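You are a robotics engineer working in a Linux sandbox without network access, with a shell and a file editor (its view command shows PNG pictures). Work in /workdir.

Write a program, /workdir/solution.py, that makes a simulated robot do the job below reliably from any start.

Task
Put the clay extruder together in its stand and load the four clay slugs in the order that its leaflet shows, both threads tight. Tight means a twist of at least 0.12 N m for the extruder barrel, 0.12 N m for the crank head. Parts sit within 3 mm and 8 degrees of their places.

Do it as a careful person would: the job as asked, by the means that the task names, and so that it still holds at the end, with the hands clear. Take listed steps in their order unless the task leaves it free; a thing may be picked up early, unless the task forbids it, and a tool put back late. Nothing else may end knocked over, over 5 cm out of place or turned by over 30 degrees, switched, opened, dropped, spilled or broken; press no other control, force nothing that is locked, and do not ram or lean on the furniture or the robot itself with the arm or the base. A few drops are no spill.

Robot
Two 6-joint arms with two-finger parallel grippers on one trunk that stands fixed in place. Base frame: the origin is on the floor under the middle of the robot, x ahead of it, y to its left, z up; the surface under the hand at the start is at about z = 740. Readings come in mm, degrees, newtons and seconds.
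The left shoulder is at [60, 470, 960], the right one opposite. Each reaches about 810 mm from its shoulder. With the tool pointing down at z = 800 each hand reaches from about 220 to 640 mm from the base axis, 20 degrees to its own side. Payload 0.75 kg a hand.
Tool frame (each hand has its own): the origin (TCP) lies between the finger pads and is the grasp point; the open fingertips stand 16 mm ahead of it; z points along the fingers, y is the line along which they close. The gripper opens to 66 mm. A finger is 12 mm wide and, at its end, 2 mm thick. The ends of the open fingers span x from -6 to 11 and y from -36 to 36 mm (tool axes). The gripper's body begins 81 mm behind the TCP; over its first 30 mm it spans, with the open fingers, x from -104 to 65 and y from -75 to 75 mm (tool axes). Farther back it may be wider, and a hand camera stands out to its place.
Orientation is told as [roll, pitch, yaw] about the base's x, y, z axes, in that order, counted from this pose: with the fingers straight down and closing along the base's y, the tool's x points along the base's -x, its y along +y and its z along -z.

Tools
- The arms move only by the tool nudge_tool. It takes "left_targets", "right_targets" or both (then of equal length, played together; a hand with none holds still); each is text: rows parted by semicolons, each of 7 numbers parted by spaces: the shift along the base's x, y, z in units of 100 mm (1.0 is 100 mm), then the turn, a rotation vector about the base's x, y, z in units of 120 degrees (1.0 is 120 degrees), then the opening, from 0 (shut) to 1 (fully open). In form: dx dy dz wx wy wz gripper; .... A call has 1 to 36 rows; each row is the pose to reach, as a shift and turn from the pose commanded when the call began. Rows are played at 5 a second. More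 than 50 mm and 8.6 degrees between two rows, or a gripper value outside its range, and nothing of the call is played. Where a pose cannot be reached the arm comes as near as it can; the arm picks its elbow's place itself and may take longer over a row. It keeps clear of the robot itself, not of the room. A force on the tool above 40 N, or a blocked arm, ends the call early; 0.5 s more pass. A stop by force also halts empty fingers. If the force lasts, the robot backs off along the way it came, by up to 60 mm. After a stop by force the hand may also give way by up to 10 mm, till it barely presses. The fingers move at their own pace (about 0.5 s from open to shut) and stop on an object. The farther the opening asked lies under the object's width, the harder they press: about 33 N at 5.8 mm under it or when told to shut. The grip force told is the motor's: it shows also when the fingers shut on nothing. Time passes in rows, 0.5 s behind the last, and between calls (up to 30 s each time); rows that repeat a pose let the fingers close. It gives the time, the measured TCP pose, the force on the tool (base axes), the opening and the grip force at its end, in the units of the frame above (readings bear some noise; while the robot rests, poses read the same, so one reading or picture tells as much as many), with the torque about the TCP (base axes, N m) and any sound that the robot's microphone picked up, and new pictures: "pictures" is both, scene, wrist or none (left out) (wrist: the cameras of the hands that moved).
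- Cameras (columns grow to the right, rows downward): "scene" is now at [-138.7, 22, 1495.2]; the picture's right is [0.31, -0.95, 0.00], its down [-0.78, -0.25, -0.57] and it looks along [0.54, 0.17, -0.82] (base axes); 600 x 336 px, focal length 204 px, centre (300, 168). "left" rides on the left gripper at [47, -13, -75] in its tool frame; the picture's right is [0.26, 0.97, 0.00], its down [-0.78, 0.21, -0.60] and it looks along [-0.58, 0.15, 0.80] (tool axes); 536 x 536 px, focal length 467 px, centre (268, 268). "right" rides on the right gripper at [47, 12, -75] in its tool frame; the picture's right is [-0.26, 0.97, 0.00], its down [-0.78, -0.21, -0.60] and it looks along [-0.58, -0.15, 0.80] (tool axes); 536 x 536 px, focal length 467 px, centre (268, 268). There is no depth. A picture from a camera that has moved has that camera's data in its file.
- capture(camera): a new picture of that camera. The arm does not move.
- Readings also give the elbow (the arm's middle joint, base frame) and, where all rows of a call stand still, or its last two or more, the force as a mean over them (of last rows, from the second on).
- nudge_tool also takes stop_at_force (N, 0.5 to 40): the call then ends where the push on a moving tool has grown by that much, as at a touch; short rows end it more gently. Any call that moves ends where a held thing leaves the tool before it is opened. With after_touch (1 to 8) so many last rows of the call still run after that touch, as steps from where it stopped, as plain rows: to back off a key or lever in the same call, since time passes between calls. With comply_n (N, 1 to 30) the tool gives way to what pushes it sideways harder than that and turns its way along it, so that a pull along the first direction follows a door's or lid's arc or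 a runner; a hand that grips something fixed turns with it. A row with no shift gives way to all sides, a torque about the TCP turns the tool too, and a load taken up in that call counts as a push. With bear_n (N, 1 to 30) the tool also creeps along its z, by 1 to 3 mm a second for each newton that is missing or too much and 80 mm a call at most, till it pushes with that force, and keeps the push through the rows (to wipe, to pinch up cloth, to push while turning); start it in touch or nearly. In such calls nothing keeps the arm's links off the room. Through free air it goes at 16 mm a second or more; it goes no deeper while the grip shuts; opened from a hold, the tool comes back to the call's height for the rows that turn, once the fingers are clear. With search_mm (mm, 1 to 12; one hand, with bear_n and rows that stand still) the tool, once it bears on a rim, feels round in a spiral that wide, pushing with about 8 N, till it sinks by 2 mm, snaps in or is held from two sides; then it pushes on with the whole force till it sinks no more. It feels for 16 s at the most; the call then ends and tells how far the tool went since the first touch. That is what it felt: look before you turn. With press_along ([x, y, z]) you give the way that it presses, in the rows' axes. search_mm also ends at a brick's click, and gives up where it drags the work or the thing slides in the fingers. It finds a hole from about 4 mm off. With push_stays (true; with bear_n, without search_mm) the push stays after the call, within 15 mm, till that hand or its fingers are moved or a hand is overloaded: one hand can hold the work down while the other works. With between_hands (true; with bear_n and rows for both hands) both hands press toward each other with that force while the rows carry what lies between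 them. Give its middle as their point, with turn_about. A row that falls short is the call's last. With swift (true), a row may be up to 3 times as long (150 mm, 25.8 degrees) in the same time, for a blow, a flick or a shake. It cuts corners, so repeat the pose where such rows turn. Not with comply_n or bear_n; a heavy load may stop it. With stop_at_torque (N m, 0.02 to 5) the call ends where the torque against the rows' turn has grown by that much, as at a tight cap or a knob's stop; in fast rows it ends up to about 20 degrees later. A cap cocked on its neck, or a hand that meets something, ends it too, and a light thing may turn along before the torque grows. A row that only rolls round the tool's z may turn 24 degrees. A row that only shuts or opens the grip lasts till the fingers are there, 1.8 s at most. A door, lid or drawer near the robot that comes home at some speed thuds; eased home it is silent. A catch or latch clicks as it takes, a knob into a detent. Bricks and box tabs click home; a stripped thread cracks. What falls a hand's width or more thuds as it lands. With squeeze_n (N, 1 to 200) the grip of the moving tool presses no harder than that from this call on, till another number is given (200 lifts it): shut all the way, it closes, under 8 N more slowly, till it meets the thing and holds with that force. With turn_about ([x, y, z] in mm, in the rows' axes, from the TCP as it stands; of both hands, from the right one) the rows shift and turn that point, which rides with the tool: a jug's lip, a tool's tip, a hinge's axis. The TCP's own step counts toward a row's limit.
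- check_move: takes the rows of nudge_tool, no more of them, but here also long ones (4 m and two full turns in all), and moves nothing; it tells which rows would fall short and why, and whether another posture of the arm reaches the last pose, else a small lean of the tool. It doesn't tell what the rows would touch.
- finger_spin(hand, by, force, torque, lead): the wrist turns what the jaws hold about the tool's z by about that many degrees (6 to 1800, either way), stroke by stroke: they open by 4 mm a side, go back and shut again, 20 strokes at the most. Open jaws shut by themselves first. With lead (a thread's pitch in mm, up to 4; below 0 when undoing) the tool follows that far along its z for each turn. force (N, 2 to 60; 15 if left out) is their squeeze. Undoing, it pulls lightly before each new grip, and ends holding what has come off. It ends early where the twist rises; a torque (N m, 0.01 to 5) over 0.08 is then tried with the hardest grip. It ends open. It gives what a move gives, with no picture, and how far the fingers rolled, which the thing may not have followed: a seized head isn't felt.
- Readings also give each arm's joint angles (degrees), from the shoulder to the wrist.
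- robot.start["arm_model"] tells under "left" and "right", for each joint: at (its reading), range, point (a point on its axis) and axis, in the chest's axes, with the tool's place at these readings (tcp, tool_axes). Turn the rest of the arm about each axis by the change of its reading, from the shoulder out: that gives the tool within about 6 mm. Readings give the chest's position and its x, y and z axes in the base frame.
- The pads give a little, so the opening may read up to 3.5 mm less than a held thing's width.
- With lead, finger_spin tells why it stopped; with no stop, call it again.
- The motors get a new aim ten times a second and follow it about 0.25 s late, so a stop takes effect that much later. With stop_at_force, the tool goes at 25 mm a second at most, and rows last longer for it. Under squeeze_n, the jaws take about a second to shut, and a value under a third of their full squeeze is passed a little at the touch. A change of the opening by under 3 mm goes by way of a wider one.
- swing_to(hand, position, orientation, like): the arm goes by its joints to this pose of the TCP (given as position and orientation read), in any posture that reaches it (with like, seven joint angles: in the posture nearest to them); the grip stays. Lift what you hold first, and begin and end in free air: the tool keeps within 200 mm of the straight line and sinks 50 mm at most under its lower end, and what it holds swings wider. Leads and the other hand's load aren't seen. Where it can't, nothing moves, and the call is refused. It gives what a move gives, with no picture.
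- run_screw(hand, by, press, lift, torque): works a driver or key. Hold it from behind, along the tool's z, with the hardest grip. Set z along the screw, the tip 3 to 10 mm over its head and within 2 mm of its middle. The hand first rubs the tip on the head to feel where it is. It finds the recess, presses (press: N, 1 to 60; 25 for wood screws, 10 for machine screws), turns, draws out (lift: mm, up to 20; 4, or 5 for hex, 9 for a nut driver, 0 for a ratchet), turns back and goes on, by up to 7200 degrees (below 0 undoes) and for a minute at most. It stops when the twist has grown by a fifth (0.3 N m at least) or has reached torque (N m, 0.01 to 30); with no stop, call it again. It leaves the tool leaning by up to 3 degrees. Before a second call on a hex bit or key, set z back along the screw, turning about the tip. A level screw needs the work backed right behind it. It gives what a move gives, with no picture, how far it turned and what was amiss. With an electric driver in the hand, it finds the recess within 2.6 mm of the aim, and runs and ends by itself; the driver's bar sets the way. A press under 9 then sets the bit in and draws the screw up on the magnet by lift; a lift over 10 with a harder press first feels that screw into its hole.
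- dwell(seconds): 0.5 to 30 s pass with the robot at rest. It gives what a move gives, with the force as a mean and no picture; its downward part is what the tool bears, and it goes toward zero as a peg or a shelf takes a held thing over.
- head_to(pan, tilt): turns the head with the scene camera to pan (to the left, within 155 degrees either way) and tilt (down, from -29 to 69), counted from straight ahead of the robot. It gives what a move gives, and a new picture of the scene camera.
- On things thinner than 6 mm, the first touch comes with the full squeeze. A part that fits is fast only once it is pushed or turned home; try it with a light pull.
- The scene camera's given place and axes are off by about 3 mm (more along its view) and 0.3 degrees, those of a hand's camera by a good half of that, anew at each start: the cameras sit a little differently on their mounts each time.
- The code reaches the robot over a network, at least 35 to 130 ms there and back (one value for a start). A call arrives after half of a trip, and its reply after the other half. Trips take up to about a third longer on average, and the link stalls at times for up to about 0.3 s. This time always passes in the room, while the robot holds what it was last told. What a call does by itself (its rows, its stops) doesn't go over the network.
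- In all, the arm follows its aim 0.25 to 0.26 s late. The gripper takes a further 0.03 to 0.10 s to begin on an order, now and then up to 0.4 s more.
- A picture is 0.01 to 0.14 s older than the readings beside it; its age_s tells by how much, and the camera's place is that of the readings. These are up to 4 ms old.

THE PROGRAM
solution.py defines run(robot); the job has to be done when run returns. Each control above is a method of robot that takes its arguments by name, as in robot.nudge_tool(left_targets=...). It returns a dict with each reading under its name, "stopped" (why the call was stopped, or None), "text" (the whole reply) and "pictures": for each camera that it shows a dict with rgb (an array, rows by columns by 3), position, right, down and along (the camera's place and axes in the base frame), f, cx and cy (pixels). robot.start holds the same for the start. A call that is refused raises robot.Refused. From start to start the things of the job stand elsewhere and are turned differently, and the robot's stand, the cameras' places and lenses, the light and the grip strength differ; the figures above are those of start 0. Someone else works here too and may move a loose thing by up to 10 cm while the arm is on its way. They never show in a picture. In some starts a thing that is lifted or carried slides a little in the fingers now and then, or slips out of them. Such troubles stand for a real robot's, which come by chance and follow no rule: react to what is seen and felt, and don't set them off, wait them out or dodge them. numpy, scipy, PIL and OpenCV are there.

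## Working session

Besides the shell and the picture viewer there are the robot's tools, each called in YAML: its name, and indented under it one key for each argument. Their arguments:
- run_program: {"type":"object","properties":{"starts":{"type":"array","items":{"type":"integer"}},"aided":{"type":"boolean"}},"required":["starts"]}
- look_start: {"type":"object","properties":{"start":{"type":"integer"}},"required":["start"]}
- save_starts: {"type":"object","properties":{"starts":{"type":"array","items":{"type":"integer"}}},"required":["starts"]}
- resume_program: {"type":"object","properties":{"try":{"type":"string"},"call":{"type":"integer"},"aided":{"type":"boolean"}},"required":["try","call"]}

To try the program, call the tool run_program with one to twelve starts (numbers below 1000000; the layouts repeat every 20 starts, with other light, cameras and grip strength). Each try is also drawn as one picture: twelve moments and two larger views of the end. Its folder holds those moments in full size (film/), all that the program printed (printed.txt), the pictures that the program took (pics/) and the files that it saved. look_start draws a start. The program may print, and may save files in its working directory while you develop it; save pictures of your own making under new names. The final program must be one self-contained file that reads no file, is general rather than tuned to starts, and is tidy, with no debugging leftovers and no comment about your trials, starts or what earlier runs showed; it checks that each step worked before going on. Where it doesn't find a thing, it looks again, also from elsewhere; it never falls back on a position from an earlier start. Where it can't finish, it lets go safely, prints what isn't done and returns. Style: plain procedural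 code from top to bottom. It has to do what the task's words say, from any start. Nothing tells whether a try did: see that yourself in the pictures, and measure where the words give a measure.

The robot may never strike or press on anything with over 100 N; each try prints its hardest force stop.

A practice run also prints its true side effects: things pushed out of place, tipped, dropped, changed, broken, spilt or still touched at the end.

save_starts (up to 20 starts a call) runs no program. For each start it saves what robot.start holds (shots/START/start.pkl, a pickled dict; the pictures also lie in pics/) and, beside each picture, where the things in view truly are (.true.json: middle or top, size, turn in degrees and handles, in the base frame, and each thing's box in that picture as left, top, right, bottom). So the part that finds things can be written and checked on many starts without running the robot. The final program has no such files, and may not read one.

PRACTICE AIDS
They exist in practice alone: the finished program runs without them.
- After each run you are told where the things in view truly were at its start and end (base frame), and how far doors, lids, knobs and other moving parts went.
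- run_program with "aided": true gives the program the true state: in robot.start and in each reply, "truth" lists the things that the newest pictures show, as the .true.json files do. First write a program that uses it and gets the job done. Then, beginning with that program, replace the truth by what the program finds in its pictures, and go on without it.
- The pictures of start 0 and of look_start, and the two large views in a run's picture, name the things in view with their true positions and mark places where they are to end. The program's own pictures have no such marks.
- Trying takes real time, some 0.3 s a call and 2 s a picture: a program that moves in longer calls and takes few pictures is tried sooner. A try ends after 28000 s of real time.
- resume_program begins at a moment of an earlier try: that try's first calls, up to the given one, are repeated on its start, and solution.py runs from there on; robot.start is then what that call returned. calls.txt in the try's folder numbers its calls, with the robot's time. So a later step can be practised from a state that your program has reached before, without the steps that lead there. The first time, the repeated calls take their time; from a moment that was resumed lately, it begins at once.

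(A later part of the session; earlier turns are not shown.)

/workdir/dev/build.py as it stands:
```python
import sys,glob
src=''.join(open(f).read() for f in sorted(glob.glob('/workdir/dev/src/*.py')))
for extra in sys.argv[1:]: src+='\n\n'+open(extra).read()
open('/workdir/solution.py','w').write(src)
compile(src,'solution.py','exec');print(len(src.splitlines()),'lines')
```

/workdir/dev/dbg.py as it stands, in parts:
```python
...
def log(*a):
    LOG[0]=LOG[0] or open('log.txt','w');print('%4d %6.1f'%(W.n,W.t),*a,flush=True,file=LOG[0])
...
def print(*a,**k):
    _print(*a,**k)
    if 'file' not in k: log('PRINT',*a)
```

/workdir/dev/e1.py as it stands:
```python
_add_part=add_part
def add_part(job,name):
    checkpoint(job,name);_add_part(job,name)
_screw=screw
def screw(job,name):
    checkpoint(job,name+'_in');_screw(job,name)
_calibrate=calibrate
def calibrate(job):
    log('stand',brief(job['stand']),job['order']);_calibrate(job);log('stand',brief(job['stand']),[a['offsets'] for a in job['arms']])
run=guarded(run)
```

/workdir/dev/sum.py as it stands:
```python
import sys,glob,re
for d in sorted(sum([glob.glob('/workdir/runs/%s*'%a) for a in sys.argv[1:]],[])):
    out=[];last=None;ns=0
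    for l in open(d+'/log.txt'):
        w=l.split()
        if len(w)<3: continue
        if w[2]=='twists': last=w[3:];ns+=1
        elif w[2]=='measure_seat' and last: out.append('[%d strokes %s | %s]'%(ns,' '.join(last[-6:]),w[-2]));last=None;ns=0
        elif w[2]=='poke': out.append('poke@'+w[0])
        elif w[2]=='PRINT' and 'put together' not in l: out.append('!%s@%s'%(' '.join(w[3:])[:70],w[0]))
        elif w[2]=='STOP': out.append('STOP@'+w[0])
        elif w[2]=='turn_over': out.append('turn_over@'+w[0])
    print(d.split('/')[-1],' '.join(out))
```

```bash
cd /workdir && cat > dev/an80.py <<'E'
import sys,glob,re,numpy as np
out=[]
for d in sorted(sum([glob.glob('runs/%s_start*'%r) for r in sys.argv[1:]],[])):
    T=[];name=None;grip=0
    for l in open(d+'/log.txt'):
        w=l.split()
        if len(w)<3: continue
        if w[2]=='screw': name=w[-1];T=[]
        elif w[2]=='fingers' and w[3]=='0': grip=float(w[-1]);op0=float(w[-2])
        elif w[2]=='twists': T.append([int(x) for x in w[3:]])
        elif w[2]=='stroke': op1=float(w[-1])
        elif w[2]=='measure_seat' and T and name and max(T[-1]+[0])>12:
            free=[x for t in T[:-1] for x in t if x<11];last=T[-1];top=sorted(last)[-3:]
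            out.append((np.mean(top)-np.mean(free),d[5:],name,grip,np.mean(free),np.std(free),op1-op0,last[-12:]));T=[]
out.sort()
print(len(out))
for o in out[:14]: print('%.0f'%o[0],o[1],o[2],'grip',o[3],'free %.1f sd %.1f pry %.1f'%o[4:7],o[7])
E
python3 dev/an80.py 040 041 043 046 051
```

```text
113
15 043_start300 crank grip 20.4 free 3.8 sd 2.0 pry 0.4 [20, 19, 15, 17]
17 051_start374 crank grip 21.0 free 1.0 sd 2.0 pry 0.6 [7, 18, 14, 18, 17, 16, 13]
18 051_start372 barrel grip 32.7 free 4.8 sd 3.7 pry -0.3 [7, 10, 18, 17, 22, 23, 22, 24, 20, 21, 23, 22]
19 051_start371 crank grip 32.8 free 8.4 sd 1.9 pry 0.0 [17, 10, 17, 12, 19, 19, 22, 19, 23, 25, 29, 28]
20 040_start251 crank grip 21.9 free 7.6 sd 1.7 pry 0.0 [17, 15, 24, 23, 24, 22, 28, 26, 27, 25, 27, 25]
20 040_start248 crank grip 22.6 free 5.0 sd 2.1 pry 0.0 [10, 24, 21, 23, 24, 23, 24, 18, 17, 26, 25]
20 041_start291 crank grip 32.2 free 8.1 sd 1.8 pry 0.0 [15, 13, 16, 17, 22, 19, 27, 23, 28, 25, 30, 27]
21 046_start347 crank grip 32.6 free 3.7 sd 3.6 pry -0.3 [13, 7, 33, 27]
21 041_start295 barrel grip 32.7 free 6.6 sd 2.6 pry 0.0 [28, 28]
21 051_start370 crank grip 19.7 free 4.5 sd 2.4 pry -0.1 [23, 19, 20, 19, 25, 22, 23, 15, 26, 23, 27, 25]
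21 043_start315 crank grip 25.8 free 7.2 sd 1.9 pry -0.1 [16, 13, 16, 12, 26, 17, 25, 24, 31, 26, 28, 27]
22 046_start353 barrel grip 25.0 free 5.4 sd 2.7 pry -1.6 [9, 6, 7, 8, 4, 8, 16, 15, 18, 18, 32, 31]
22 051_start378 crank grip 25.3 free -1.3 sd 3.1 pry 0.3 [6, 4, 7, 0, 6, 10, 16, 12, 19, 18, 20, 22]
22 043_start312 crank grip 23.0 free 2.7 sd 3.5 pry 0.1 [15, 8, 23, 22, 24, 20, 21, 20, 23, 20, 26, 23]
```

```bash
cd /workdir && python3 dev/build.py dev/dbg.py dev/e1.py && python3 -m py_compile solution.py && cp -r dev/src dev/src_v7
```

```text
1984 lines
```

run_program:
  starts: [383,385,386,387,388,391,393,394,395,396,398,399]

```text
start 383: the program ran to its end; ended at 2418 s after 973 calls; force stops 0; side effects: none; picture: runs/054_start383/film.png
truly, at the start (base frame, mm): extruder nozzle middle [605.0, -53.0, 749.0], turned 104.0 degrees; die disc middle [402.0, -212.0, 757.0], turned -95.0 degrees; brass piston middle [526.0, 121.0, 748.0], turned 21.0 degrees; extruder barrel middle [384.0, 6.0, 783.0], turned -38.0 degrees; crank head middle [456.0, 142.0, 779.0], turned 147.0 degrees; label middle [443.0, 323.0, 802.0], turned -90.0 degrees; label stand middle [445.0, 323.0, 771.0], turned -90.0 degrees; die rest middle [402.0, -212.0, 747.0], turned -95.0 degrees; extruder stand middle [475.0, -15.0, 765.0], turned -90.0 degrees; pink mailer right inner wall middle [393.0, 413.0, 741.0], turned to -0.0 degrees (shut 90.0, open 0.0); oval teal stone middle [415.0, -335.0, 745.0], turned -90.0 degrees; pink mailer right outer wall middle [393.0, 475.0, 741.0], turned to -0.0 degrees (shut 90.0, open 0.0); pink mailer right front ear middle [315.0, 484.0, 741.0], turned to -0.0 degrees (shut 90.0, open 0.0); small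 daisy stone middle [380.0, -382.0, 745.0], turned -70.0 degrees; pink mailer right back ear middle [471.0, 484.0, 741.0], turned to 0.0 degrees (shut 90.0, open 0.0); purple teardrop stone middle [448.0, -384.0, 745.0], turned -115.0 degrees
truly, at the end (base frame, mm): extruder barrel middle [475.0, -15.0, 833.0], turned -46.0 degrees; crank head middle [475.0, -15.0, 906.0], turned -127.0 degrees; pink mailer right front ear middle [315.0, 484.0, 741.0], turned to -0.0 degrees (shut 90.0, open 0.0); pink mailer right outer wall middle [393.0, 475.0, 741.0], turned to -0.0 degrees (shut 90.0, open 0.0); label middle [443.0, 323.0, 802.0], turned -90.0 degrees; pink mailer right inner wall middle [393.0, 413.0, 741.0], turned to -0.0 degrees (shut 90.0, open 0.0); small daisy stone middle [380.0, -382.0, 745.0], turned -70.0 degrees; brass necklace middle [444.0, -540.0, 753.0], turned -90.0 degrees; setting pad middle [445.0, -540.0, 745.0], turned -90.0 degrees; pink mailer front wall middle [314.0, 585.0, 741.0], turned to 0.0 degrees (shut 90.0, open 0.0); pink mailer middle [393.0, 585.0, 741.0], turned -90.0 degrees; purple teardrop stone middle [448.0, -384.0, 745.0], turned -115.0 degrees; pink mailer right back ear middle [471.0, 484.0, 741.0], turned to 0.0 degrees (shut 90.0, open 0.0); label stand middle [445.0, 323.0, 771.0], turned -90.0 degrees; oval teal stone middle [415.0, -335.0, 745.0], turned -90.0 degrees; pink mailer back wall middle [473.0, 585.0, 741.0], turned to -0.0 degrees (shut 90.0, open 0.0)
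truly, parts that move: pink mailer right inner wall turns from 90 (shut) to 0 (open) degrees: -0 at the start, -0 to -0 on the way, -0 at the end; pink mailer right outer wall turns from 90 (shut) to 0 (open) degrees: -0 at the start, -0 to -0 on the way, -0 at the end; pink mailer right front ear turns from 90 (shut) to 0 (open) degrees: -0 at the start, -0 to -0 on the way, -0 at the end; pink mailer right back ear turns from 90 (shut) to 0 (open) degrees: 0 at the start, 0 to 0 on the way, 0 at the end; pink mailer front wall turns from 90 (shut) to 0 (open) degrees: 0 at the start, 0 to 0 on the way, 0 at the end; pink mailer back wall turns from 90 (shut) to 0 (open) degrees: -0 at the start, -0 to -0 on the way, -0 at the end; pink mailer left front ear turns from 90 (shut) to 0 (open) degrees: -0 at the start, -0 to -0 on the way, -0 at the end; pink mailer right wall top turns from 90 (shut) to 0 (open) degrees: -0 at the start, -0 to -0 on the way, -0 at the end
Trouble with the white slug: the fingers did not close on the white slug
Trouble with the crank: something is in the right hand's way
Trouble with the crank: the crank doesn't show in the stand
Trouble with the crank: the crank was not found
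Trouble with the crank: the crank was not found
Trouble with the crank: the crank was not found
Trouble with the crank: the crank was not found
Stopped, because the crank could not be put in its place. Not done: the crank.

start 385: the program ran to its end; ended at 1064 s after 569 calls; force stops 0; side effects: none; picture: runs/054_start385/film.png
truly, at the start (base frame, mm): extruder nozzle middle [531.0, 5.0, 749.0], turned 164.0 degrees; die disc middle [336.0, -91.0, 757.0], turned -115.0 degrees; purple clay slug middle [490.0, 170.0, 747.0], turned 75.0 degrees; white clay slug middle [405.0, -122.0, 747.0], turned 29.0 degrees; pink clay slug middle [320.0, 2.0, 747.0], turned -125.0 degrees; black clay slug middle [333.0, 157.0, 747.0], turned -120.0 degrees; brass piston middle [518.0, 70.0, 748.0], turned -103.0 degrees; extruder barrel middle [238.0, 74.0, 783.0], turned 2.0 degrees; crank head middle [498.0, -181.0, 779.0], turned 146.0 degrees; die rest middle [336.0, -91.0, 747.0], turned -115.0 degrees; oval teal stone middle [365.0, -285.0, 745.0], turned -90.0 degrees; extruder stand middle [425.0, 35.0, 765.0], turned -90.0 degrees; round yellow stone middle [430.0, -285.0, 745.0], turned -105.0 degrees; small daisy stone middle [330.0, -332.0, 745.0], turned -70.0 degrees; purple teardrop stone middle [398.0, -334.0, 745.0], turned -115.0 degrees; label middle [393.0, 373.0, 802.0], turned -90.0 degrees
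truly, at the end (base frame, mm): extruder nozzle middle [425.0, 35.0, 791.0], turned 148.0 degrees; extruder barrel middle [425.0, 35.0, 833.0], turned 126.0 degrees; crank head middle [425.0, 35.0, 904.0], turned 145.0 degrees; label middle [393.0, 373.0, 802.0], turned -90.0 degrees; brass necklace middle [394.0, -490.0, 753.0], turned -90.0 degrees; pink mailer right inner wall middle [343.0, 463.0, 741.0], turned to -0.0 degrees (shut 90.0, open 0.0); pink mailer right wall top middle [343.0, 494.0, 741.0], turned to -0.0 degrees (shut 90.0, open 0.0); label stand middle [395.0, 373.0, 771.0], turned -90.0 degrees; setting pad middle [395.0, -490.0, 745.0], turned -90.0 degrees; pink mailer right outer wall middle [343.0, 525.0, 741.0], turned to -0.0 degrees (shut 90.0, open 0.0); pink mailer right front ear middle [265.0, 534.0, 741.0], turned to -0.0 degrees (shut 90.0, open 0.0); pink mailer right back ear middle [421.0, 534.0, 741.0], turned to 0.0 degrees (shut 90.0, open 0.0); small daisy stone middle [330.0, -332.0, 745.0], turned -70.0 degrees; purple teardrop stone middle [398.0, -334.0, 745.0], turned -115.0 degrees; pink mailer middle [343.0, 635.0, 741.0], turned -90.0 degrees; pink mailer front wall middle [263.0, 635.0, 741.0], turned to 0.0 degrees (shut 90.0, open 0.0)
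truly, parts that move: pink mailer right inner wall turns from 90 (shut) to 0 (open) degrees: -0 at the start, -0 to -0 on the way, -0 at the end; pink mailer right wall top turns from 90 (shut) to 0 (open) degrees: -0 at the start, -0 to -0 on the way, -0 at the end; pink mailer right outer wall turns from 90 (shut) to 0 (open) degrees: -0 at the start, -0 to -0 on the way, -0 at the end; pink mailer right front ear turns from 90 (shut) to 0 (open) degrees: -0 at the start, -0 to -0 on the way, -0 at the end; pink mailer right back ear turns from 90 (shut) to 0 (open) degrees: 0 at the start, 0 to 0 on the way, 0 at the end; pink mailer front wall turns from 90 (shut) to 0 (open) degrees: 0 at the start, 0 to 0 on the way, 0 at the end
The extruder is put together and loaded, and both threads are tight.

start 386: the program ran to its end; ended at 1296 s after 679 calls; force stops 0; side effects: none; picture: runs/054_start386/film.png
truly, at the start (base frame, mm): extruder nozzle middle [442.0, -216.0, 749.0], turned 96.0 degrees; die disc middle [490.0, -130.0, 757.0], turned -59.0 degrees; purple clay slug middle [368.0, 71.0, 747.0], turned -134.0 degrees; pink clay slug middle [554.0, -85.0, 747.0], turned 173.0 degrees; black clay slug middle [383.0, -14.0, 747.0], turned -7.0 degrees; brass piston middle [423.0, -124.0, 748.0], turned -178.0 degrees; extruder barrel middle [515.0, 191.0, 783.0], turned 13.0 degrees; crank head middle [440.0, 178.0, 779.0], turned 131.0 degrees; extruder stand middle [475.0, 35.0, 765.0], turned -90.0 degrees; label middle [443.0, 373.0, 802.0], turned -90.0 degrees; label stand middle [445.0, 373.0, 771.0], turned -90.0 degrees; die rest middle [490.0, -130.0, 747.0], turned -59.0 degrees; oval teal stone middle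 [415.0, -285.0, 745.0], turned -90.0 degrees; small daisy stone middle [380.0, -332.0, 745.0], turned -70.0 degrees; round yellow stone middle [480.0, -285.0, 745.0], turned -105.0 degrees; purple teardrop stone middle [448.0, -334.0, 745.0], turned -115.0 degrees
truly, at the end (base frame, mm): extruder nozzle middle [475.0, 35.0, 791.0], turned 148.0 degrees; extruder barrel middle [475.0, 35.0, 833.0], turned -23.0 degrees; crank head middle [475.0, 35.0, 904.0], turned 43.0 degrees; label middle [443.0, 373.0, 802.0], turned -90.0 degrees; pink mailer right inner wall middle [393.0, 463.0, 741.0], turned to -0.0 degrees (shut 90.0, open 0.0); brass necklace middle [444.0, -490.0, 753.0], turned -90.0 degrees; pink mailer right front ear middle [315.0, 534.0, 741.0], turned to -0.0 degrees (shut 90.0, open 0.0); pink mailer right outer wall middle [393.0, 525.0, 741.0], turned to -0.0 degrees (shut 90.0, open 0.0); setting pad middle [445.0, -490.0, 745.0], turned -90.0 degrees; label stand middle [445.0, 373.0, 771.0], turned -90.0 degrees; small daisy stone middle [380.0, -332.0, 745.0], turned -70.0 degrees; pink mailer right back ear middle [471.0, 534.0, 741.0], turned to 0.0 degrees (shut 90.0, open 0.0); purple teardrop stone middle [448.0, -334.0, 745.0], turned -115.0 degrees; pink mailer front wall middle [314.0, 635.0, 741.0], turned to 0.0 degrees (shut 90.0, open 0.0); pink mailer middle [393.0, 635.0, 741.0], turned -90.0 degrees; pink mailer back wall middle [473.0, 635.0, 741.0], turned to -0.0 degrees (shut 90.0, open 0.0)
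truly, parts that move: pink mailer right inner wall turns from 90 (shut) to 0 (open) degrees: -0 at the start, -0 to -0 on the way, -0 at the end; pink mailer right front ear turns from 90 (shut) to 0 (open) degrees: -0 at the start, -0 to -0 on the way, -0 at the end; pink mailer right outer wall turns from 90 (shut) to 0 (open) degrees: -0 at the start, -0 to -0 on the way, -0 at the end; pink mailer right back ear turns from 90 (shut) to 0 (open) degrees: 0 at the start, 0 to 0 on the way, 0 at the end; pink mailer front wall turns from 90 (shut) to 0 (open) degrees: 0 at the start, 0 to 0 on the way, 0 at the end; pink mailer right wall top turns from 90 (shut) to 0 (open) degrees: -0 at the start, -0 to -0 on the way, -0 at the end; pink mailer right lid wing turns from 90 (shut) to 0 (open) degrees: 0 at the start, 0 to 0 on the way, 0 at the end; pink mailer back wall turns from 90 (shut) to 0 (open) degrees: -0 at the start, -0 to -0 on the way, -0 at the end
The extruder is put together and loaded, and both threads are tight.

start 387: the program ran to its end; ended at 1130 s after 579 calls; force stops 0; side effects: none; picture: runs/054_start387/film.png
truly, at the start (base frame, mm): extruder nozzle middle [298.0, 185.0, 749.0], turned -57.0 degrees; die disc middle [392.0, -37.0, 757.0], turned -73.0 degrees; purple clay slug middle [444.0, 245.0, 747.0], turned 59.0 degrees; pink clay slug middle [453.0, 19.0, 747.0], turned 71.0 degrees; black clay slug middle [559.0, 335.0, 747.0], turned 52.0 degrees; brass piston middle [248.0, 49.0, 748.0], turned 59.0 degrees; extruder barrel middle [489.0, -67.0, 783.0], turned -6.0 degrees; crank head middle [516.0, 269.0, 779.0], turned -70.0 degrees; label middle [393.0, 473.0, 802.0], turned -90.0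 degrees; die rest middle [392.0, -37.0, 747.0], turned -73.0 degrees; label stand middle [395.0, 473.0, 771.0], turned -90.0 degrees; extruder stand middle [425.0, 135.0, 765.0], turned -90.0 degrees; oval teal stone middle [365.0, -185.0, 745.0], turned -90.0 degrees; round yellow stone middle [430.0, -185.0, 745.0], turned -105.0 degrees; small daisy stone middle [330.0, -232.0, 745.0], turned -70.0 degrees; purple teardrop stone middle [398.0, -234.0, 745.0], turned -115.0 degrees
truly, at the end (base frame, mm): extruder nozzle middle [425.0, 135.0, 791.0], turned -33.0 degrees; extruder barrel middle [425.0, 135.0, 833.0], turned -34.0 degrees; crank head middle [425.0, 135.0, 904.0], turned -133.0 degrees; label middle [393.0, 473.0, 802.0], turned -90.0 degrees; label stand middle [395.0, 473.0, 771.0], turned -90.0 degrees; brass necklace middle [394.0, -390.0, 753.0], turned -90.0 degrees; pink mailer right inner wall middle [343.0, 563.0, 741.0], turned to -0.0 degrees (shut 90.0, open 0.0); setting pad middle [395.0, -390.0, 745.0], turned -90.0 degrees; pink mailer right outer wall middle [343.0, 625.0, 741.0], turned to -0.0 degrees (shut 90.0, open 0.0); pink mailer right front ear middle [265.0, 634.0, 741.0], turned to -0.0 degrees (shut 90.0, open 0.0); pink mailer right back ear middle [421.0, 634.0, 741.0], turned to 0.0 degrees (shut 90.0, open 0.0); small daisy stone middle [330.0, -232.0, 745.0], turned -70.0 degrees; pink mailer right lid wing middle [503.0, 641.0, 741.0], turned to 0.0 degrees (shut 90.0, open 0.0); purple teardrop stone middle [398.0, -234.0, 745.0], turned -115.0 degrees; pink mailer middle [343.0, 735.0, 741.0], turned -90.0 degrees; pink mailer front wall middle [264.0, 735.0, 741.0], turned to 0.0 degrees (shut 90.0, open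 0.0)
truly, parts that move: pink mailer right inner wall turns from 90 (shut) to 0 (open) degrees: -0 at the start, -0 to -0 on the way, -0 at the end; pink mailer right outer wall turns from 90 (shut) to 0 (open) degrees: -0 at the start, -0 to -0 on the way, -0 at the end; pink mailer right front ear turns from 90 (shut) to 0 (open) degrees: -0 at the start, -0 to -0 on the way, -0 at the end; pink mailer right back ear turns from 90 (shut) to 0 (open) degrees: 0 at the start, 0 to 0 on the way, 0 at the end; pink mailer right lid wing turns from 90 (shut) to 0 (open) degrees: 0 at the start, 0 to 0 on the way, 0 at the end; pink mailer right wall top turns from 90 (shut) to 0 (open) degrees: -0 at the start, -0 to -0 on the way, -0 at the end; pink mailer front wall turns from 90 (shut) to 0 (open) degrees: 0 at the start, 0 to 0 on the way, 0 at the end
The extruder is put together and loaded, and both threads are tight.

start 388: the program ran to its end; ended at 1207 s after 597 calls; force stops 0; side effects: none; picture: runs/054_start388/film.png
truly, at the start (base frame, mm): extruder nozzle middle [450.0, -240.0, 749.0], turned 160.0 degrees; extruder barrel middle [318.0, 116.0, 783.0], turned -175.0 degrees; crank head middle [425.0, 119.0, 779.0], turned 128.0 degrees; square pink stone middle [415.0, -382.0, 745.0], turned -80.0 degrees; purple teardrop stone middle [348.0, -384.0, 745.0], turned -115.0 degrees; extruder stand middle [375.0, -15.0, 765.0], turned -90.0 degrees; small daisy stone middle [280.0, -382.0, 745.0], turned -70.0 degrees; label middle [343.0, 323.0, 802.0], turned -90.0 degrees; die rest middle [448.0, -144.0, 747.0], turned -111.0 degrees; label stand middle [345.0, 323.0, 771.0], turned -90.0 degrees; necklace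 leaflet middle [614.0, -540.0, 873.0], turned -90.0 degrees; brass necklace middle [344.0, -540.0, 753.0], turned -90.0 degrees; setting pad middle [345.0, -540.0, 745.0], turned -90.0 degrees; extruder leaflet middle [623.0, -10.0, 873.0], turned -93.0 degrees; pink mailer right inner wall middle [293.0, 413.0, 741.0], turned to -0.0 degrees (shut 90.0, open 0.0)
truly, at the end (base frame, mm): extruder nozzle middle [375.0, -15.0, 791.0], turned 147.0 degrees; extruder barrel middle [375.0, -15.0, 833.0], turned 180.0 degrees; crank head middle [375.0, -15.0, 904.0], turned 32.0 degrees; label middle [343.0, 323.0, 802.0], turned -90.0 degrees; brass necklace middle [344.0, -540.0, 753.0], turned -90.0 degrees; pink mailer right outer wall middle [293.0, 475.0, 741.0], turned to -0.0 degrees (shut 90.0, open 0.0); pink mailer right back ear middle [371.0, 484.0, 741.0], turned to 0.0 degrees (shut 90.0, open 0.0); setting pad middle [345.0, -540.0, 745.0], turned -90.0 degrees; pink mailer right inner wall middle [293.0, 413.0, 741.0], turned to -0.0 degrees (shut 90.0, open 0.0); purple teardrop stone middle [348.0, -384.0, 745.0], turned -115.0 degrees; small daisy stone middle [280.0, -382.0, 745.0], turned -70.0 degrees; label stand middle [345.0, 323.0, 771.0], turned -90.0 degrees; square pink stone middle [415.0, -382.0, 745.0], turned -80.0 degrees; pink mailer right front ear middle [215.0, 484.0, 741.0], turned to -0.0 degrees (shut 90.0, open 0.0); pink mailer middle [293.0, 585.0, 741.0], turned -90.0 degrees; pink mailer back wall middle [373.0, 585.0, 741.0], turned to -0.0 degrees (shut 90.0, open 0.0)
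truly, parts that move: pink mailer right inner wall turns from 90 (shut) to 0 (open) degrees: -0 at the start, -0 to -0 on the way, -0 at the end; pink mailer right outer wall turns from 90 (shut) to 0 (open) degrees: -0 at the start, -0 to -0 on the way, -0 at the end; pink mailer right back ear turns from 90 (shut) to 0 (open) degrees: 0 at the start, 0 to 0 on the way, 0 at the end; pink mailer right front ear turns from 90 (shut) to 0 (open) degrees: -0 at the start, -0 to -0 on the way, -0 at the end; pink mailer back wall turns from 90 (shut) to 0 (open) degrees: -0 at the start, -0 to -0 on the way, -0 at the end; pink mailer right lid wing turns from 90 (shut) to 0 (open) degrees: 0 at the start, 0 to 0 on the way, 0 at the end; pink mailer front wall turns from 90 (shut) to 0 (open) degrees: 0 at the start, 0 to 0 on the way, 0 at the end; pink mailer lid turns from 90 (shut) to 0 (open) degrees: -0 at the start, -0 to -0 on the way, -0 at the end
The extruder is put together and loaded, and both threads are tight.

start 391: the program ran to its end; ended at 1314 s after 750 calls; force stops 0; side effects: none; picture: runs/054_start391/film.png
truly, at the start (base frame, mm): extruder nozzle middle [492.0, -127.0, 749.0], turned -9.0 degrees; brass piston middle [490.0, -177.0, 748.0], turned -103.0 degrees; extruder barrel middle [417.0, 118.0, 783.0], turned -132.0 degrees; crank head middle [489.0, 43.0, 779.0], turned -140.0 degrees; label middle [343.0, 273.0, 802.0], turned -90.0 degrees; die rest middle [311.0, -198.0, 747.0], turned -105.0 degrees; label stand middle [345.0, 273.0, 771.0], turned -90.0 degrees; round yellow stone middle [380.0, -385.0, 745.0], turned -105.0 degrees; extruder stand middle [375.0, -65.0, 765.0], turned -90.0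 degrees; oval teal stone middle [315.0, -385.0, 745.0], turned -90.0 degrees; square pink stone middle [415.0, -432.0, 745.0], turned -80.0 degrees; purple teardrop stone middle [348.0, -434.0, 745.0], turned -115.0 degrees; small daisy stone middle [280.0, -432.0, 745.0], turned -70.0 degrees; extruder leaflet middle [666.0, -114.0, 873.0], turned -96.0 degrees; pink mailer right inner wall middle [293.0, 363.0, 741.0], turned to -0.0 degrees (shut 90.0, open 0.0); pink mailer right outer wall middle [293.0, 425.0, 741.0], turned to -0.0 degrees (shut 90.0, open 0.0)
truly, at the end (base frame, mm): extruder nozzle middle [375.0, -65.0, 791.0], turned -31.0 degrees; brass piston middle [375.0, -65.0, 858.0], turned -86.0 degrees; extruder barrel middle [375.0, -65.0, 833.0], turned 168.0 degrees; crank head middle [375.0, -65.0, 905.0], turned -145.0 degrees; purple teardrop stone middle [348.0, -434.0, 745.0], turned -115.0 degrees; small daisy stone middle [280.0, -432.0, 745.0], turned -70.0 degrees; pink mailer right back ear middle [371.0, 434.0, 741.0], turned to 0.0 degrees (shut 90.0, open 0.0); pink mailer right outer wall middle [293.0, 425.0, 741.0], turned to -0.0 degrees (shut 90.0, open 0.0); square pink stone middle [415.0, -432.0, 745.0], turned -80.0 degrees; pink mailer back wall middle [373.0, 535.0, 741.0], turned to -0.0 degrees (shut 90.0, open 0.0); pink mailer middle [293.0, 535.0, 741.0], turned -90.0 degrees; round yellow stone middle [380.0, -385.0, 745.0], turned -105.0 degrees; brass necklace middle [344.0, -590.0, 753.0], turned -90.0 degrees; label middle [343.0, 273.0, 802.0], turned -90.0 degrees; setting pad middle [345.0, -590.0, 745.0], turned -90.0 degrees; pink mailer right inner wall middle [293.0, 363.0, 741.0], turned to -0.0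 degrees (shut 90.0, open 0.0)
truly, parts that move: pink mailer right inner wall turns from 90 (shut) to 0 (open) degrees: -0 at the start, -0 to -0 on the way, -0 at the end; pink mailer right outer wall turns from 90 (shut) to 0 (open) degrees: -0 at the start, -0 to -0 on the way, -0 at the end; pink mailer right back ear turns from 90 (shut) to 0 (open) degrees: 0 at the start, 0 to 0 on the way, 0 at the end; pink mailer back wall turns from 90 (shut) to 0 (open) degrees: -0 at the start, -0 to -0 on the way, -0 at the end; pink mailer right front ear turns from 90 (shut) to 0 (open) degrees: -0 at the start, -0 to -0 on the way, -0 at the end; pink mailer right lid wing turns from 90 (shut) to 0 (open) degrees: 0 at the start, 0 to 0 on the way, 0 at the end; pink mailer front wall turns from 90 (shut) to 0 (open) degrees: 0 at the start, 0 to 0 on the way, 0 at the end; pink mailer lid turns from 90 (shut) to 0 (open) degrees: -0 at the start, -0 to -0 on the way, -0 at the end
The extruder is put together and loaded, and both threads are tight.

start 393: the program ran to its end; ended at 898 s after 444 calls; force stops 0; side effects: none; picture: runs/054_start393/film.png
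truly, at the start (base frame, mm): extruder nozzle middle [333.0, -184.0, 749.0], turned 97.0 degrees; die disc middle [299.0, -44.0, 757.0], turned -88.0 degrees; purple clay slug middle [536.0, 43.0, 747.0], turned -170.0 degrees; white clay slug middle [539.0, 174.0, 747.0], turned 44.0 degrees; pink clay slug middle [399.0, -102.0, 747.0], turned -71.0 degrees; black clay slug middle [512.0, 293.0, 747.0], turned 91.0 degrees; brass piston middle [475.0, -29.0, 748.0], turned -177.0 degrees; extruder barrel middle [533.0, -19.0, 783.0], turned -161.0 degrees; crank head middle [422.0, 223.0, 779.0], turned 54.0 degrees; extruder stand middle [425.0, 85.0, 765.0], turned -90.0 degrees; die rest middle [299.0, -44.0, 747.0], turned -88.0 degrees; oval teal stone middle [365.0, -235.0, 745.0], turned -90.0 degrees; round yellow stone middle [430.0, -235.0, 745.0], turned -105.0 degrees; small daisy stone middle [330.0, -282.0, 745.0], turned -70.0 degrees; purple teardrop stone middle [398.0, -284.0, 745.0], turned -115.0 degrees; square pink stone middle [465.0, -282.0, 745.0], turned -80.0 degrees
truly, at the end (base frame, mm): black clay slug middle [414.0, 92.0, 845.0], turned 62.0 degrees; extruder barrel middle [416.0, 91.0, 836.0], turned -128.0 degrees; crank head middle [422.0, 223.0, 779.0], turned 54.0 degrees; label middle [393.0, 423.0, 802.0], turned -90.0 degrees; label stand middle [395.0, 423.0, 771.0], turned -90.0 degrees; brass necklace middle [394.0, -440.0, 753.0], turned -90.0 degrees; pink mailer right inner wall middle [343.0, 513.0, 741.0], turned to -0.0 degrees (shut 90.0, open 0.0); setting pad middle [395.0, -440.0, 745.0], turned -90.0 degrees; pink mailer right outer wall middle [343.0, 575.0, 741.0], turned to -0.0 degrees (shut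 90.0, open 0.0); pink mailer right front ear middle [265.0, 584.0, 741.0], turned to -0.0 degrees (shut 90.0, open 0.0); pink mailer right back ear middle [421.0, 584.0, 741.0], turned to 0.0 degrees (shut 90.0, open 0.0); small daisy stone middle [330.0, -282.0, 745.0], turned -70.0 degrees; purple teardrop stone middle [398.0, -284.0, 745.0], turned -115.0 degrees; pink mailer right lid wing middle [503.0, 591.0, 741.0], turned to 0.0 degrees (shut 90.0, open 0.0); pink mailer middle [343.0, 685.0, 741.0], turned -90.0 degrees; pink mailer front wall middle [264.0, 685.0, 741.0], turned to 0.0 degrees (shut 90.0, open 0.0)
truly, parts that move: pink mailer right inner wall turns from 90 (shut) to 0 (open) degrees: -0 at the start, -0 to -0 on the way, -0 at the end; pink mailer right outer wall turns from 90 (shut) to 0 (open) degrees: -0 at the start, -0 to -0 on the way, -0 at the end; pink mailer right front ear turns from 90 (shut) to 0 (open) degrees: -0 at the start, -0 to -0 on the way, -0 at the end; pink mailer right back ear turns from 90 (shut) to 0 (open) degrees: 0 at the start, 0 to 0 on the way, 0 at the end; pink mailer right wall top turns from 90 (shut) to 0 (open) degrees: -0 at the start, -0 to -0 on the way, -0 at the end; pink mailer right lid wing turns from 90 (shut) to 0 (open) degrees: 0 at the start, 0 to 0 on the way, 0 at the end; pink mailer front wall turns from 90 (shut) to 0 (open) degrees: 0 at the start, 0 to 0 on the way, 0 at the end
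Trouble with the piston: the extruder doesn't show as it should
Trouble with the piston: the extruder doesn't show as it should
Trouble with the piston: the extruder doesn't show as it should
Trouble with the piston: the extruder doesn't show as it should
Trouble with the piston: the extruder doesn't show as it should
Trouble with the piston: the extruder doesn't show as it should
Stopped, because the piston could not be put in its place. Not done: the piston, the crank.

start 394: the program ran to its end; ended at 1124 s after 601 calls; force stops 0; side effects: none; picture: runs/054_start394/film.png
truly, at the start (base frame, mm): extruder nozzle middle [460.0, -272.0, 749.0], turned 77.0 degrees; die disc middle [381.0, -200.0, 757.0], turned -91.0 degrees; purple clay slug middle [410.0, 134.0, 747.0], turned -170.0 degrees; white clay slug middle [271.0, -35.0, 747.0], turned -134.0 degrees; pink clay slug middle [320.0, -34.0, 747.0], turned 164.0 degrees; black clay slug middle [450.0, 129.0, 747.0], turned 43.0 degrees; brass piston middle [548.0, -89.0, 748.0], turned -52.0 degrees; extruder barrel middle [307.0, -176.0, 783.0], turned -143.0 degrees; crank head middle [314.0, 55.0, 779.0], turned 13.0 degrees; die rest middle [381.0, -200.0, 747.0], turned -91.0 degrees; label middle [393.0, 323.0, 802.0], turned -90.0 degrees; extruder stand middle [425.0, -15.0, 765.0], turned -90.0 degrees; oval teal stone middle [365.0, -335.0, 745.0], turned -90.0 degrees; label stand middle [395.0, 323.0, 771.0], turned -90.0 degrees; small daisy stone middle [330.0, -382.0, 745.0], turned -70.0 degrees; purple teardrop stone middle [398.0, -384.0, 745.0], turned -115.0 degrees
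truly, at the end (base frame, mm): extruder nozzle middle [425.0, -15.0, 791.0], turned 88.0 degrees; extruder barrel middle [425.0, -15.0, 833.0], turned -144.0 degrees; crank head middle [425.0, -15.0, 904.0], turned -39.0 degrees; label middle [393.0, 323.0, 802.0], turned -90.0 degrees; brass necklace middle [394.0, -540.0, 753.0], turned -90.0 degrees; pink mailer right outer wall middle [343.0, 475.0, 741.0], turned to -0.0 degrees (shut 90.0, open 0.0); pink mailer right wall top middle [343.0, 444.0, 741.0], turned to -0.0 degrees (shut 90.0, open 0.0); pink mailer right inner wall middle [343.0, 413.0, 741.0], turned to -0.0 degrees (shut 90.0, open 0.0); small daisy stone middle [330.0, -382.0, 745.0], turned -70.0 degrees; setting pad middle [395.0, -540.0, 745.0], turned -90.0 degrees; pink mailer right front ear middle [265.0, 484.0, 741.0], turned to -0.0 degrees (shut 90.0, open 0.0); purple teardrop stone middle [398.0, -384.0, 745.0], turned -115.0 degrees; pink mailer right back ear middle [421.0, 484.0, 741.0], turned to 0.0 degrees (shut 90.0, open 0.0); pink mailer middle [343.0, 585.0, 741.0], turned -90.0 degrees; label stand middle [395.0, 323.0, 771.0], turned -90.0 degrees; oval teal stone middle [365.0, -335.0, 745.0], turned -90.0 degrees
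truly, parts that move: pink mailer right outer wall turns from 90 (shut) to 0 (open) degrees: -0 at the start, -0 to -0 on the way, -0 at the end; pink mailer right wall top turns from 90 (shut) to 0 (open) degrees: -0 at the start, -0 to -0 on the way, -0 at the end; pink mailer right inner wall turns from 90 (shut) to 0 (open) degrees: -0 at the start, -0 to -0 on the way, -0 at the end; pink mailer right front ear turns from 90 (shut) to 0 (open) degrees: -0 at the start, -0 to -0 on the way, -0 at the end; pink mailer right back ear turns from 90 (shut) to 0 (open) degrees: 0 at the start, 0 to 0 on the way, 0 at the end; pink mailer front wall turns from 90 (shut) to 0 (open) degrees: 0 at the start, 0 to 0 on the way, 0 at the end; pink mailer back wall turns from 90 (shut) to 0 (open) degrees: -0 at the start, -0 to -0 on the way, -0 at the end; pink mailer right lid wing turns from 90 (shut) to 0 (open) degrees: 0 at the start, 0 to 0 on the way, 0 at the end
The extruder is put together and loaded, and both threads are tight.

start 395: the program ran to its end; ended at 1172 s after 656 calls; force stops 0; side effects: none; picture: runs/054_start395/film.png
truly, at the start (base frame, mm): extruder nozzle middle [273.0, 90.0, 749.0], turned 95.0 degrees; die disc middle [425.0, -325.0, 757.0], turned -115.0 degrees; white clay slug middle [447.0, -5.0, 747.0], turned 166.0 degrees; pink clay slug middle [286.0, -127.0, 747.0], turned 155.0 degrees; black clay slug middle [548.0, -34.0, 747.0], turned -89.0 degrees; brass piston middle [369.0, 78.0, 748.0], turned 48.0 degrees; extruder barrel middle [552.0, -388.0, 783.0], turned -164.0 degrees; crank head middle [439.0, 62.0, 779.0], turned -17.0 degrees; die rest middle [425.0, -325.0, 747.0],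 turned -115.0 degrees; extruder stand middle [425.0, -115.0, 765.0], turned -90.0 degrees; label middle [393.0, 223.0, 802.0], turned -90.0 degrees; round yellow stone middle [430.0, -435.0, 745.0], turned -105.0 degrees; label stand middle [395.0, 223.0, 771.0], turned -90.0 degrees; purple teardrop stone middle [398.0, -484.0, 745.0], turned -115.0 degrees; small daisy stone middle [330.0, -482.0, 745.0], turned -70.0 degrees; square pink stone middle [465.0, -482.0, 745.0], turned -80.0 degrees
truly, at the end (base frame, mm): extruder nozzle middle [425.0, -115.0, 791.0], turned 28.0 degrees; extruder barrel middle [425.0, -115.0, 833.0], turned -108.0 degrees; crank head middle [425.0, -115.0, 905.0], turned -41.0 degrees; small daisy stone middle [330.0, -482.0, 745.0], turned -70.0 degrees; oval teal stone middle [365.0, -435.0, 745.0], turned -90.0 degrees; pink mailer middle [343.0, 485.0, 741.0], turned -90.0 degrees; purple teardrop stone middle [398.0, -484.0, 745.0], turned -115.0 degrees; pink mailer front wall middle [263.0, 485.0, 741.0], turned to 0.0 degrees (shut 90.0, open 0.0); pink mailer back wall middle [423.0, 485.0, 741.0], turned to -0.0 degrees (shut 90.0, open 0.0); round yellow stone middle [430.0, -435.0, 745.0], turned -105.0 degrees; pink mailer right outer wall middle [343.0, 375.0, 741.0], turned to -0.0 degrees (shut 90.0, open 0.0); pink mailer right front ear middle [265.0, 384.0, 741.0], turned to -0.0 degrees (shut 90.0, open 0.0); pink mailer left outer wall middle [343.0, 595.0, 741.0], turned to -0.0 degrees (shut 90.0, open 0.0); pink mailer right back ear middle [421.0, 384.0, 741.0], turned to 0.0 degrees (shut 90.0, open 0.0); square pink stone middle [465.0, -482.0, 745.0], turned -80.0 degrees; pink mailer left front ear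 middle [265.0, 586.0, 741.0], turned to -0.0 degrees (shut 90.0, open 0.0)
truly, parts that move: pink mailer front wall turns from 90 (shut) to 0 (open) degrees: 0 at the start, 0 to 0 on the way, 0 at the end; pink mailer back wall turns from 90 (shut) to 0 (open) degrees: -0 at the start, -0 to -0 on the way, -0 at the end; pink mailer right outer wall turns from 90 (shut) to 0 (open) degrees: -0 at the start, -0 to -0 on the way, -0 at the end; pink mailer right front ear turns from 90 (shut) to 0 (open) degrees: -0 at the start, -0 to -0 on the way, -0 at the end; pink mailer right back ear turns from 90 (shut) to 0 (open) degrees: 0 at the start, 0 to 0 on the way, 0 at the end; pink mailer left outer wall turns from 90 (shut) to 0 (open) degrees: -0 at the start, -0 to -0 on the way, -0 at the end; pink mailer right inner wall turns from 90 (shut) to 0 (open) degrees: -0 at the start, -0 to -0 on the way, -0 at the end; pink mailer right wall top turns from 90 (shut) to 0 (open) degrees: -0 at the start, -0 to -0 on the way, -0 at the end
Trouble with the piston: the piston is no longer where it was
The extruder is put together and loaded, and both threads are tight.

start 396: the program ran to its end; ended at 1158 s after 612 calls; force stops 0; side effects: none; picture: runs/054_start396/film.png
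truly, at the start (base frame, mm): extruder nozzle middle [572.0, -33.0, 749.0], turned -39.0 degrees; die disc middle [519.0, -127.0, 757.0], turned -109.0 degrees; purple clay slug middle [577.0, 53.0, 747.0], turned 28.0 degrees; pink clay slug middle [337.0, 83.0, 747.0], turned 157.0 degrees; black clay slug middle [580.0, 99.0, 747.0], turned -19.0 degrees; brass piston middle [364.0, -148.0, 748.0], turned 114.0 degrees; extruder barrel middle [371.0, 21.0, 783.0], turned 95.0 degrees; crank head middle [370.0, 326.0, 779.0], turned -57.0 degrees; label middle [443.0, 423.0, 802.0], turned -90.0 degrees; extruder stand middle [475.0, 85.0, 765.0], turned -90.0 degrees; label stand middle [445.0, 423.0, 771.0], turned -90.0 degrees; oval teal stone middle [415.0, -235.0, 745.0], turned -90.0 degrees; small daisy stone middle [380.0, -282.0, 745.0], turned -70.0 degrees; die rest middle [519.0, -127.0, 747.0], turned -109.0 degrees; round yellow stone middle [480.0, -235.0, 745.0], turned -105.0 degrees; pink mailer right inner wall middle [393.0, 513.0, 741.0], turned to -0.0 degrees (shut 90.0, open 0.0)
truly, at the end (base frame, mm): extruder nozzle middle [475.0, 85.0, 791.0], turned -32.0 degrees; extruder barrel middle [475.0, 85.0, 833.0], turned 145.0 degrees; crank head middle [475.0, 85.0, 904.0], turned -134.0 degrees; label middle [443.0, 423.0, 802.0], turned -90.0 degrees; pink mailer right inner wall middle [393.0, 513.0, 741.0], turned to -0.0 degrees (shut 90.0, open 0.0); brass necklace middle [444.0, -440.0, 753.0], turned -90.0 degrees; label stand middle [445.0, 423.0, 771.0], turned -90.0 degrees; pink mailer right front ear middle [315.0, 584.0, 741.0], turned to -0.0 degrees (shut 90.0, open 0.0); setting pad middle [445.0, -440.0, 745.0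], turned -90.0 degrees; pink mailer right outer wall middle [393.0, 575.0, 741.0], turned to -0.0 degrees (shut 90.0, open 0.0); small daisy stone middle [380.0, -282.0, 745.0], turned -70.0 degrees; pink mailer right back ear middle [471.0, 584.0, 741.0], turned to 0.0 degrees (shut 90.0, open 0.0); pink mailer front wall middle [314.0, 685.0, 741.0], turned to 0.0 degrees (shut 90.0, open 0.0); pink mailer middle [393.0, 685.0, 741.0], turned -90.0 degrees; pink mailer right lid wing middle [553.0, 591.0, 741.0], turned to 0.0 degrees (shut 90.0, open 0.0); pink mailer back wall middle [473.0, 685.0, 741.0], turned to -0.0 degrees (shut 90.0, open 0.0)
truly, parts that move: pink mailer right inner wall turns from 90 (shut) to 0 (open) degrees: -0 at the start, -0 to -0 on the way, -0 at the end; pink mailer right front ear turns from 90 (shut) to 0 (open) degrees: -0 at the start, -0 to -0 on the way, -0 at the end; pink mailer right outer wall turns from 90 (shut) to 0 (open) degrees: -0 at the start, -0 to -0 on the way, -0 at the end; pink mailer right back ear turns from 90 (shut) to 0 (open) degrees: 0 at the start, 0 to 0 on the way, 0 at the end; pink mailer front wall turns from 90 (shut) to 0 (open) degrees: 0 at the start, 0 to 0 on the way, 0 at the end; pink mailer right wall top turns from 90 (shut) to 0 (open) degrees: -0 at the start, -0 to -0 on the way, -0 at the end; pink mailer right lid wing turns from 90 (shut) to 0 (open) degrees: 0 at the start, 0 to 0 on the way, 0 at the end; pink mailer back wall turns from 90 (shut) to 0 (open) degrees: -0 at the start, -0 to -0 on the way, -0 at the end
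The extruder is put together and loaded, and both threads are tight.

start 398: the program ran to its end; ended at 1343 s after 704 calls; force stops 0; side effects: none; picture: runs/054_start398/film.png
truly, at the start (base frame, mm): extruder nozzle middle [549.0, -183.0, 749.0], turned -124.0 degrees; die disc middle [606.0, -36.0, 757.0], turned -101.0 degrees; purple clay slug middle [370.0, -64.0, 747.0], turned 85.0 degrees; white clay slug middle [408.0, 191.0, 747.0], turned 56.0 degrees; pink clay slug middle [322.0, 3.0, 747.0], turned 174.0 degrees; black clay slug middle [499.0, 194.0, 747.0], turned -72.0 degrees; brass piston middle [361.0, -126.0, 748.0], turned -28.0 degrees; extruder barrel middle [395.0, -236.0, 783.0], turned 67.0 degrees; crank head middle [555.0, 225.0, 779.0], turned 19.0 degrees; label middle [443.0, 373.0, 802.0], turned -90.0 degrees; extruder stand middle [475.0, 35.0, 765.0], turned -90.0 degrees; label stand middle [445.0, 373.0, 771.0], turned -90.0 degrees; oval teal stone middle [415.0, -285.0, 745.0], turned -90.0 degrees; small daisy stone middle [380.0, -332.0, 745.0], turned -70.0 degrees; pink mailer right inner wall middle [393.0, 463.0, 741.0], turned to -0.0 degrees (shut 90.0, open 0.0); round yellow stone middle [480.0, -285.0, 745.0], turned -105.0 degrees
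truly, at the end (base frame, mm): extruder nozzle middle [475.0, 35.0, 791.0], turned -153.0 degrees; extruder barrel middle [475.0, 35.0, 833.0], turned -4.0 degrees; crank head middle [475.0, 35.0, 904.0], turned 43.0 degrees; label middle [443.0, 373.0, 802.0], turned -90.0 degrees; pink mailer right inner wall middle [393.0, 463.0, 741.0], turned to -0.0 degrees (shut 90.0, open 0.0); brass necklace middle [444.0, -490.0, 753.0], turned -90.0 degrees; pink mailer right front ear middle [315.0, 534.0, 741.0], turned to -0.0 degrees (shut 90.0, open 0.0); pink mailer right outer wall middle [393.0, 525.0, 741.0], turned to -0.0 degrees (shut 90.0, open 0.0); setting pad middle [445.0, -490.0, 745.0], turned -90.0 degrees; label stand middle [445.0, 373.0, 771.0], turned -90.0 degrees; small daisy stone middle [380.0, -332.0, 745.0], turned -70.0 degrees; pink mailer right back ear middle [471.0, 534.0, 741.0], turned to 0.0 degrees (shut 90.0, open 0.0); pink mailer front wall middle [314.0, 635.0, 741.0], turned to 0.0 degrees (shut 90.0, open 0.0); purple teardrop stone middle [448.0, -334.0, 745.0], turned -115.0 degrees; pink mailer middle [393.0, 635.0, 741.0], turned -90.0 degrees; pink mailer back wall middle [473.0, 635.0, 741.0], turned to -0.0 degrees (shut 90.0, open 0.0)
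truly, parts that move: pink mailer right inner wall turns from 90 (shut) to 0 (open) degrees: -0 at the start, -0 to -0 on the way, -0 at the end; pink mailer right wall top turns from 90 (shut) to 0 (open) degrees: -0 at the start, -0 to -0 on the way, -0 at the end; pink mailer right front ear turns from 90 (shut) to 0 (open) degrees: -0 at the start, -0 to -0 on the way, -0 at the end; pink mailer right outer wall turns from 90 (shut) to 0 (open) degrees: -0 at the start, -0 to -0 on the way, -0 at the end; pink mailer right back ear turns from 90 (shut) to 0 (open) degrees: 0 at the start, 0 to 0 on the way, 0 at the end; pink mailer front wall turns from 90 (shut) to 0 (open) degrees: 0 at the start, 0 to 0 on the way, 0 at the end; pink mailer back wall turns from 90 (shut) to 0 (open) degrees: -0 at the start, -0 to -0 on the way, -0 at the end; pink mailer right lid wing turns from 90 (shut) to 0 (open) degrees: 0 at the start, 0 to 0 on the way, 0 at the end
The extruder is put together and loaded, and both threads are tight.

start 399: the program ran to its end; ended at 1058 s after 576 calls; force stops 0; side effects: none; picture: runs/054_start399/film.png
truly, at the start (base frame, mm): extruder nozzle middle [520.0, -43.0, 749.0], turned -85.0 degrees; die disc middle [434.0, -112.0, 757.0], turned -77.0 degrees; pink clay slug middle [507.0, 215.0, 747.0], turned 25.0 degrees; brass piston middle [405.0, -34.0, 748.0], turned 134.0 degrees; extruder barrel middle [349.0, -110.0, 783.0], turned -124.0 degrees; crank head middle [413.0, 312.0, 779.0], turned 146.0 degrees; label middle [393.0, 423.0, 802.0], turned -90.0 degrees; label stand middle [395.0, 423.0, 771.0], turned -90.0 degrees; extruder stand middle [425.0, 85.0, 765.0], turned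 -90.0 degrees; die rest middle [434.0, -112.0, 747.0], turned -77.0 degrees; pink mailer right inner wall middle [343.0, 513.0, 741.0], turned to -0.0 degrees (shut 90.0, open 0.0); round yellow stone middle [430.0, -235.0, 745.0], turned -105.0 degrees; pink mailer right back ear middle [421.0, 584.0, 741.0], turned to 0.0 degrees (shut 90.0, open 0.0); pink mailer right outer wall middle [343.0, 575.0, 741.0], turned to -0.0 degrees (shut 90.0, open 0.0); small daisy stone middle [330.0, -282.0, 745.0], turned -70.0 degrees; pink mailer right lid wing middle [503.0, 591.0, 741.0], turned to 0.0 degrees (shut 90.0, open 0.0)
truly, at the end (base frame, mm): extruder nozzle middle [425.0, 85.0, 791.0], turned -93.0 degrees; extruder barrel middle [425.0, 85.0, 833.0], turned -110.0 degrees; crank head middle [425.0, 85.0, 905.0], turned 45.0 degrees; label middle [393.0, 423.0, 802.0], turned -90.0 degrees; label stand middle [395.0, 423.0, 771.0], turned -90.0 degrees; brass necklace middle [394.0, -440.0, 753.0], turned -90.0 degrees; pink mailer right inner wall middle [343.0, 513.0, 741.0], turned to -0.0 degrees (shut 90.0, open 0.0); setting pad middle [395.0, -440.0, 745.0], turned -90.0 degrees; pink mailer right outer wall middle [343.0, 575.0, 741.0], turned to -0.0 degrees (shut 90.0, open 0.0); pink mailer right front ear middle [265.0, 584.0, 741.0], turned to -0.0 degrees (shut 90.0, open 0.0); pink mailer right back ear middle [421.0, 584.0, 741.0], turned to 0.0 degrees (shut 90.0, open 0.0); pink mailer right lid wing middle [503.0, 591.0, 741.0], turned to 0.0 degrees (shut 90.0, open 0.0); pink mailer middle [343.0, 685.0, 741.0], turned -90.0 degrees; pink mailer front wall middle [263.0, 685.0, 741.0], turned to 0.0 degrees (shut 90.0, open 0.0);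 pink mailer back wall middle [423.0, 685.0, 741.0], turned to -0.0 degrees (shut 90.0, open 0.0); necklace leaflet middle [664.0, -440.0, 873.0], turned -90.0 degrees
truly, parts that move: pink mailer right inner wall turns from 90 (shut) to 0 (open) degrees: -0 at the start, -0 to -0 on the way, -0 at the end; pink mailer right back ear turns from 90 (shut) to 0 (open) degrees: 0 at the start, 0 to 0 on the way, 0 at the end; pink mailer right outer wall turns from 90 (shut) to 0 (open) degrees: -0 at the start, -0 to -0 on the way, -0 at the end; pink mailer right lid wing turns from 90 (shut) to 0 (open) degrees: 0 at the start, 0 to 0 on the way, 0 at the end; pink mailer right front ear turns from 90 (shut) to 0 (open) degrees: -0 at the start, -0 to -0 on the way, -0 at the end; pink mailer right wall top turns from 90 (shut) to 0 (open) degrees: -0 at the start, -0 to -0 on the way, -0 at the end; pink mailer front wall turns from 90 (shut) to 0 (open) degrees: 0 at the start, 0 to 0 on the way, 0 at the end; pink mailer back wall turns from 90 (shut) to 0 (open) degrees: -0 at the start, -0 to -0 on the way, -0 at the end
The extruder is put together and loaded, and both threads are tight.
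```

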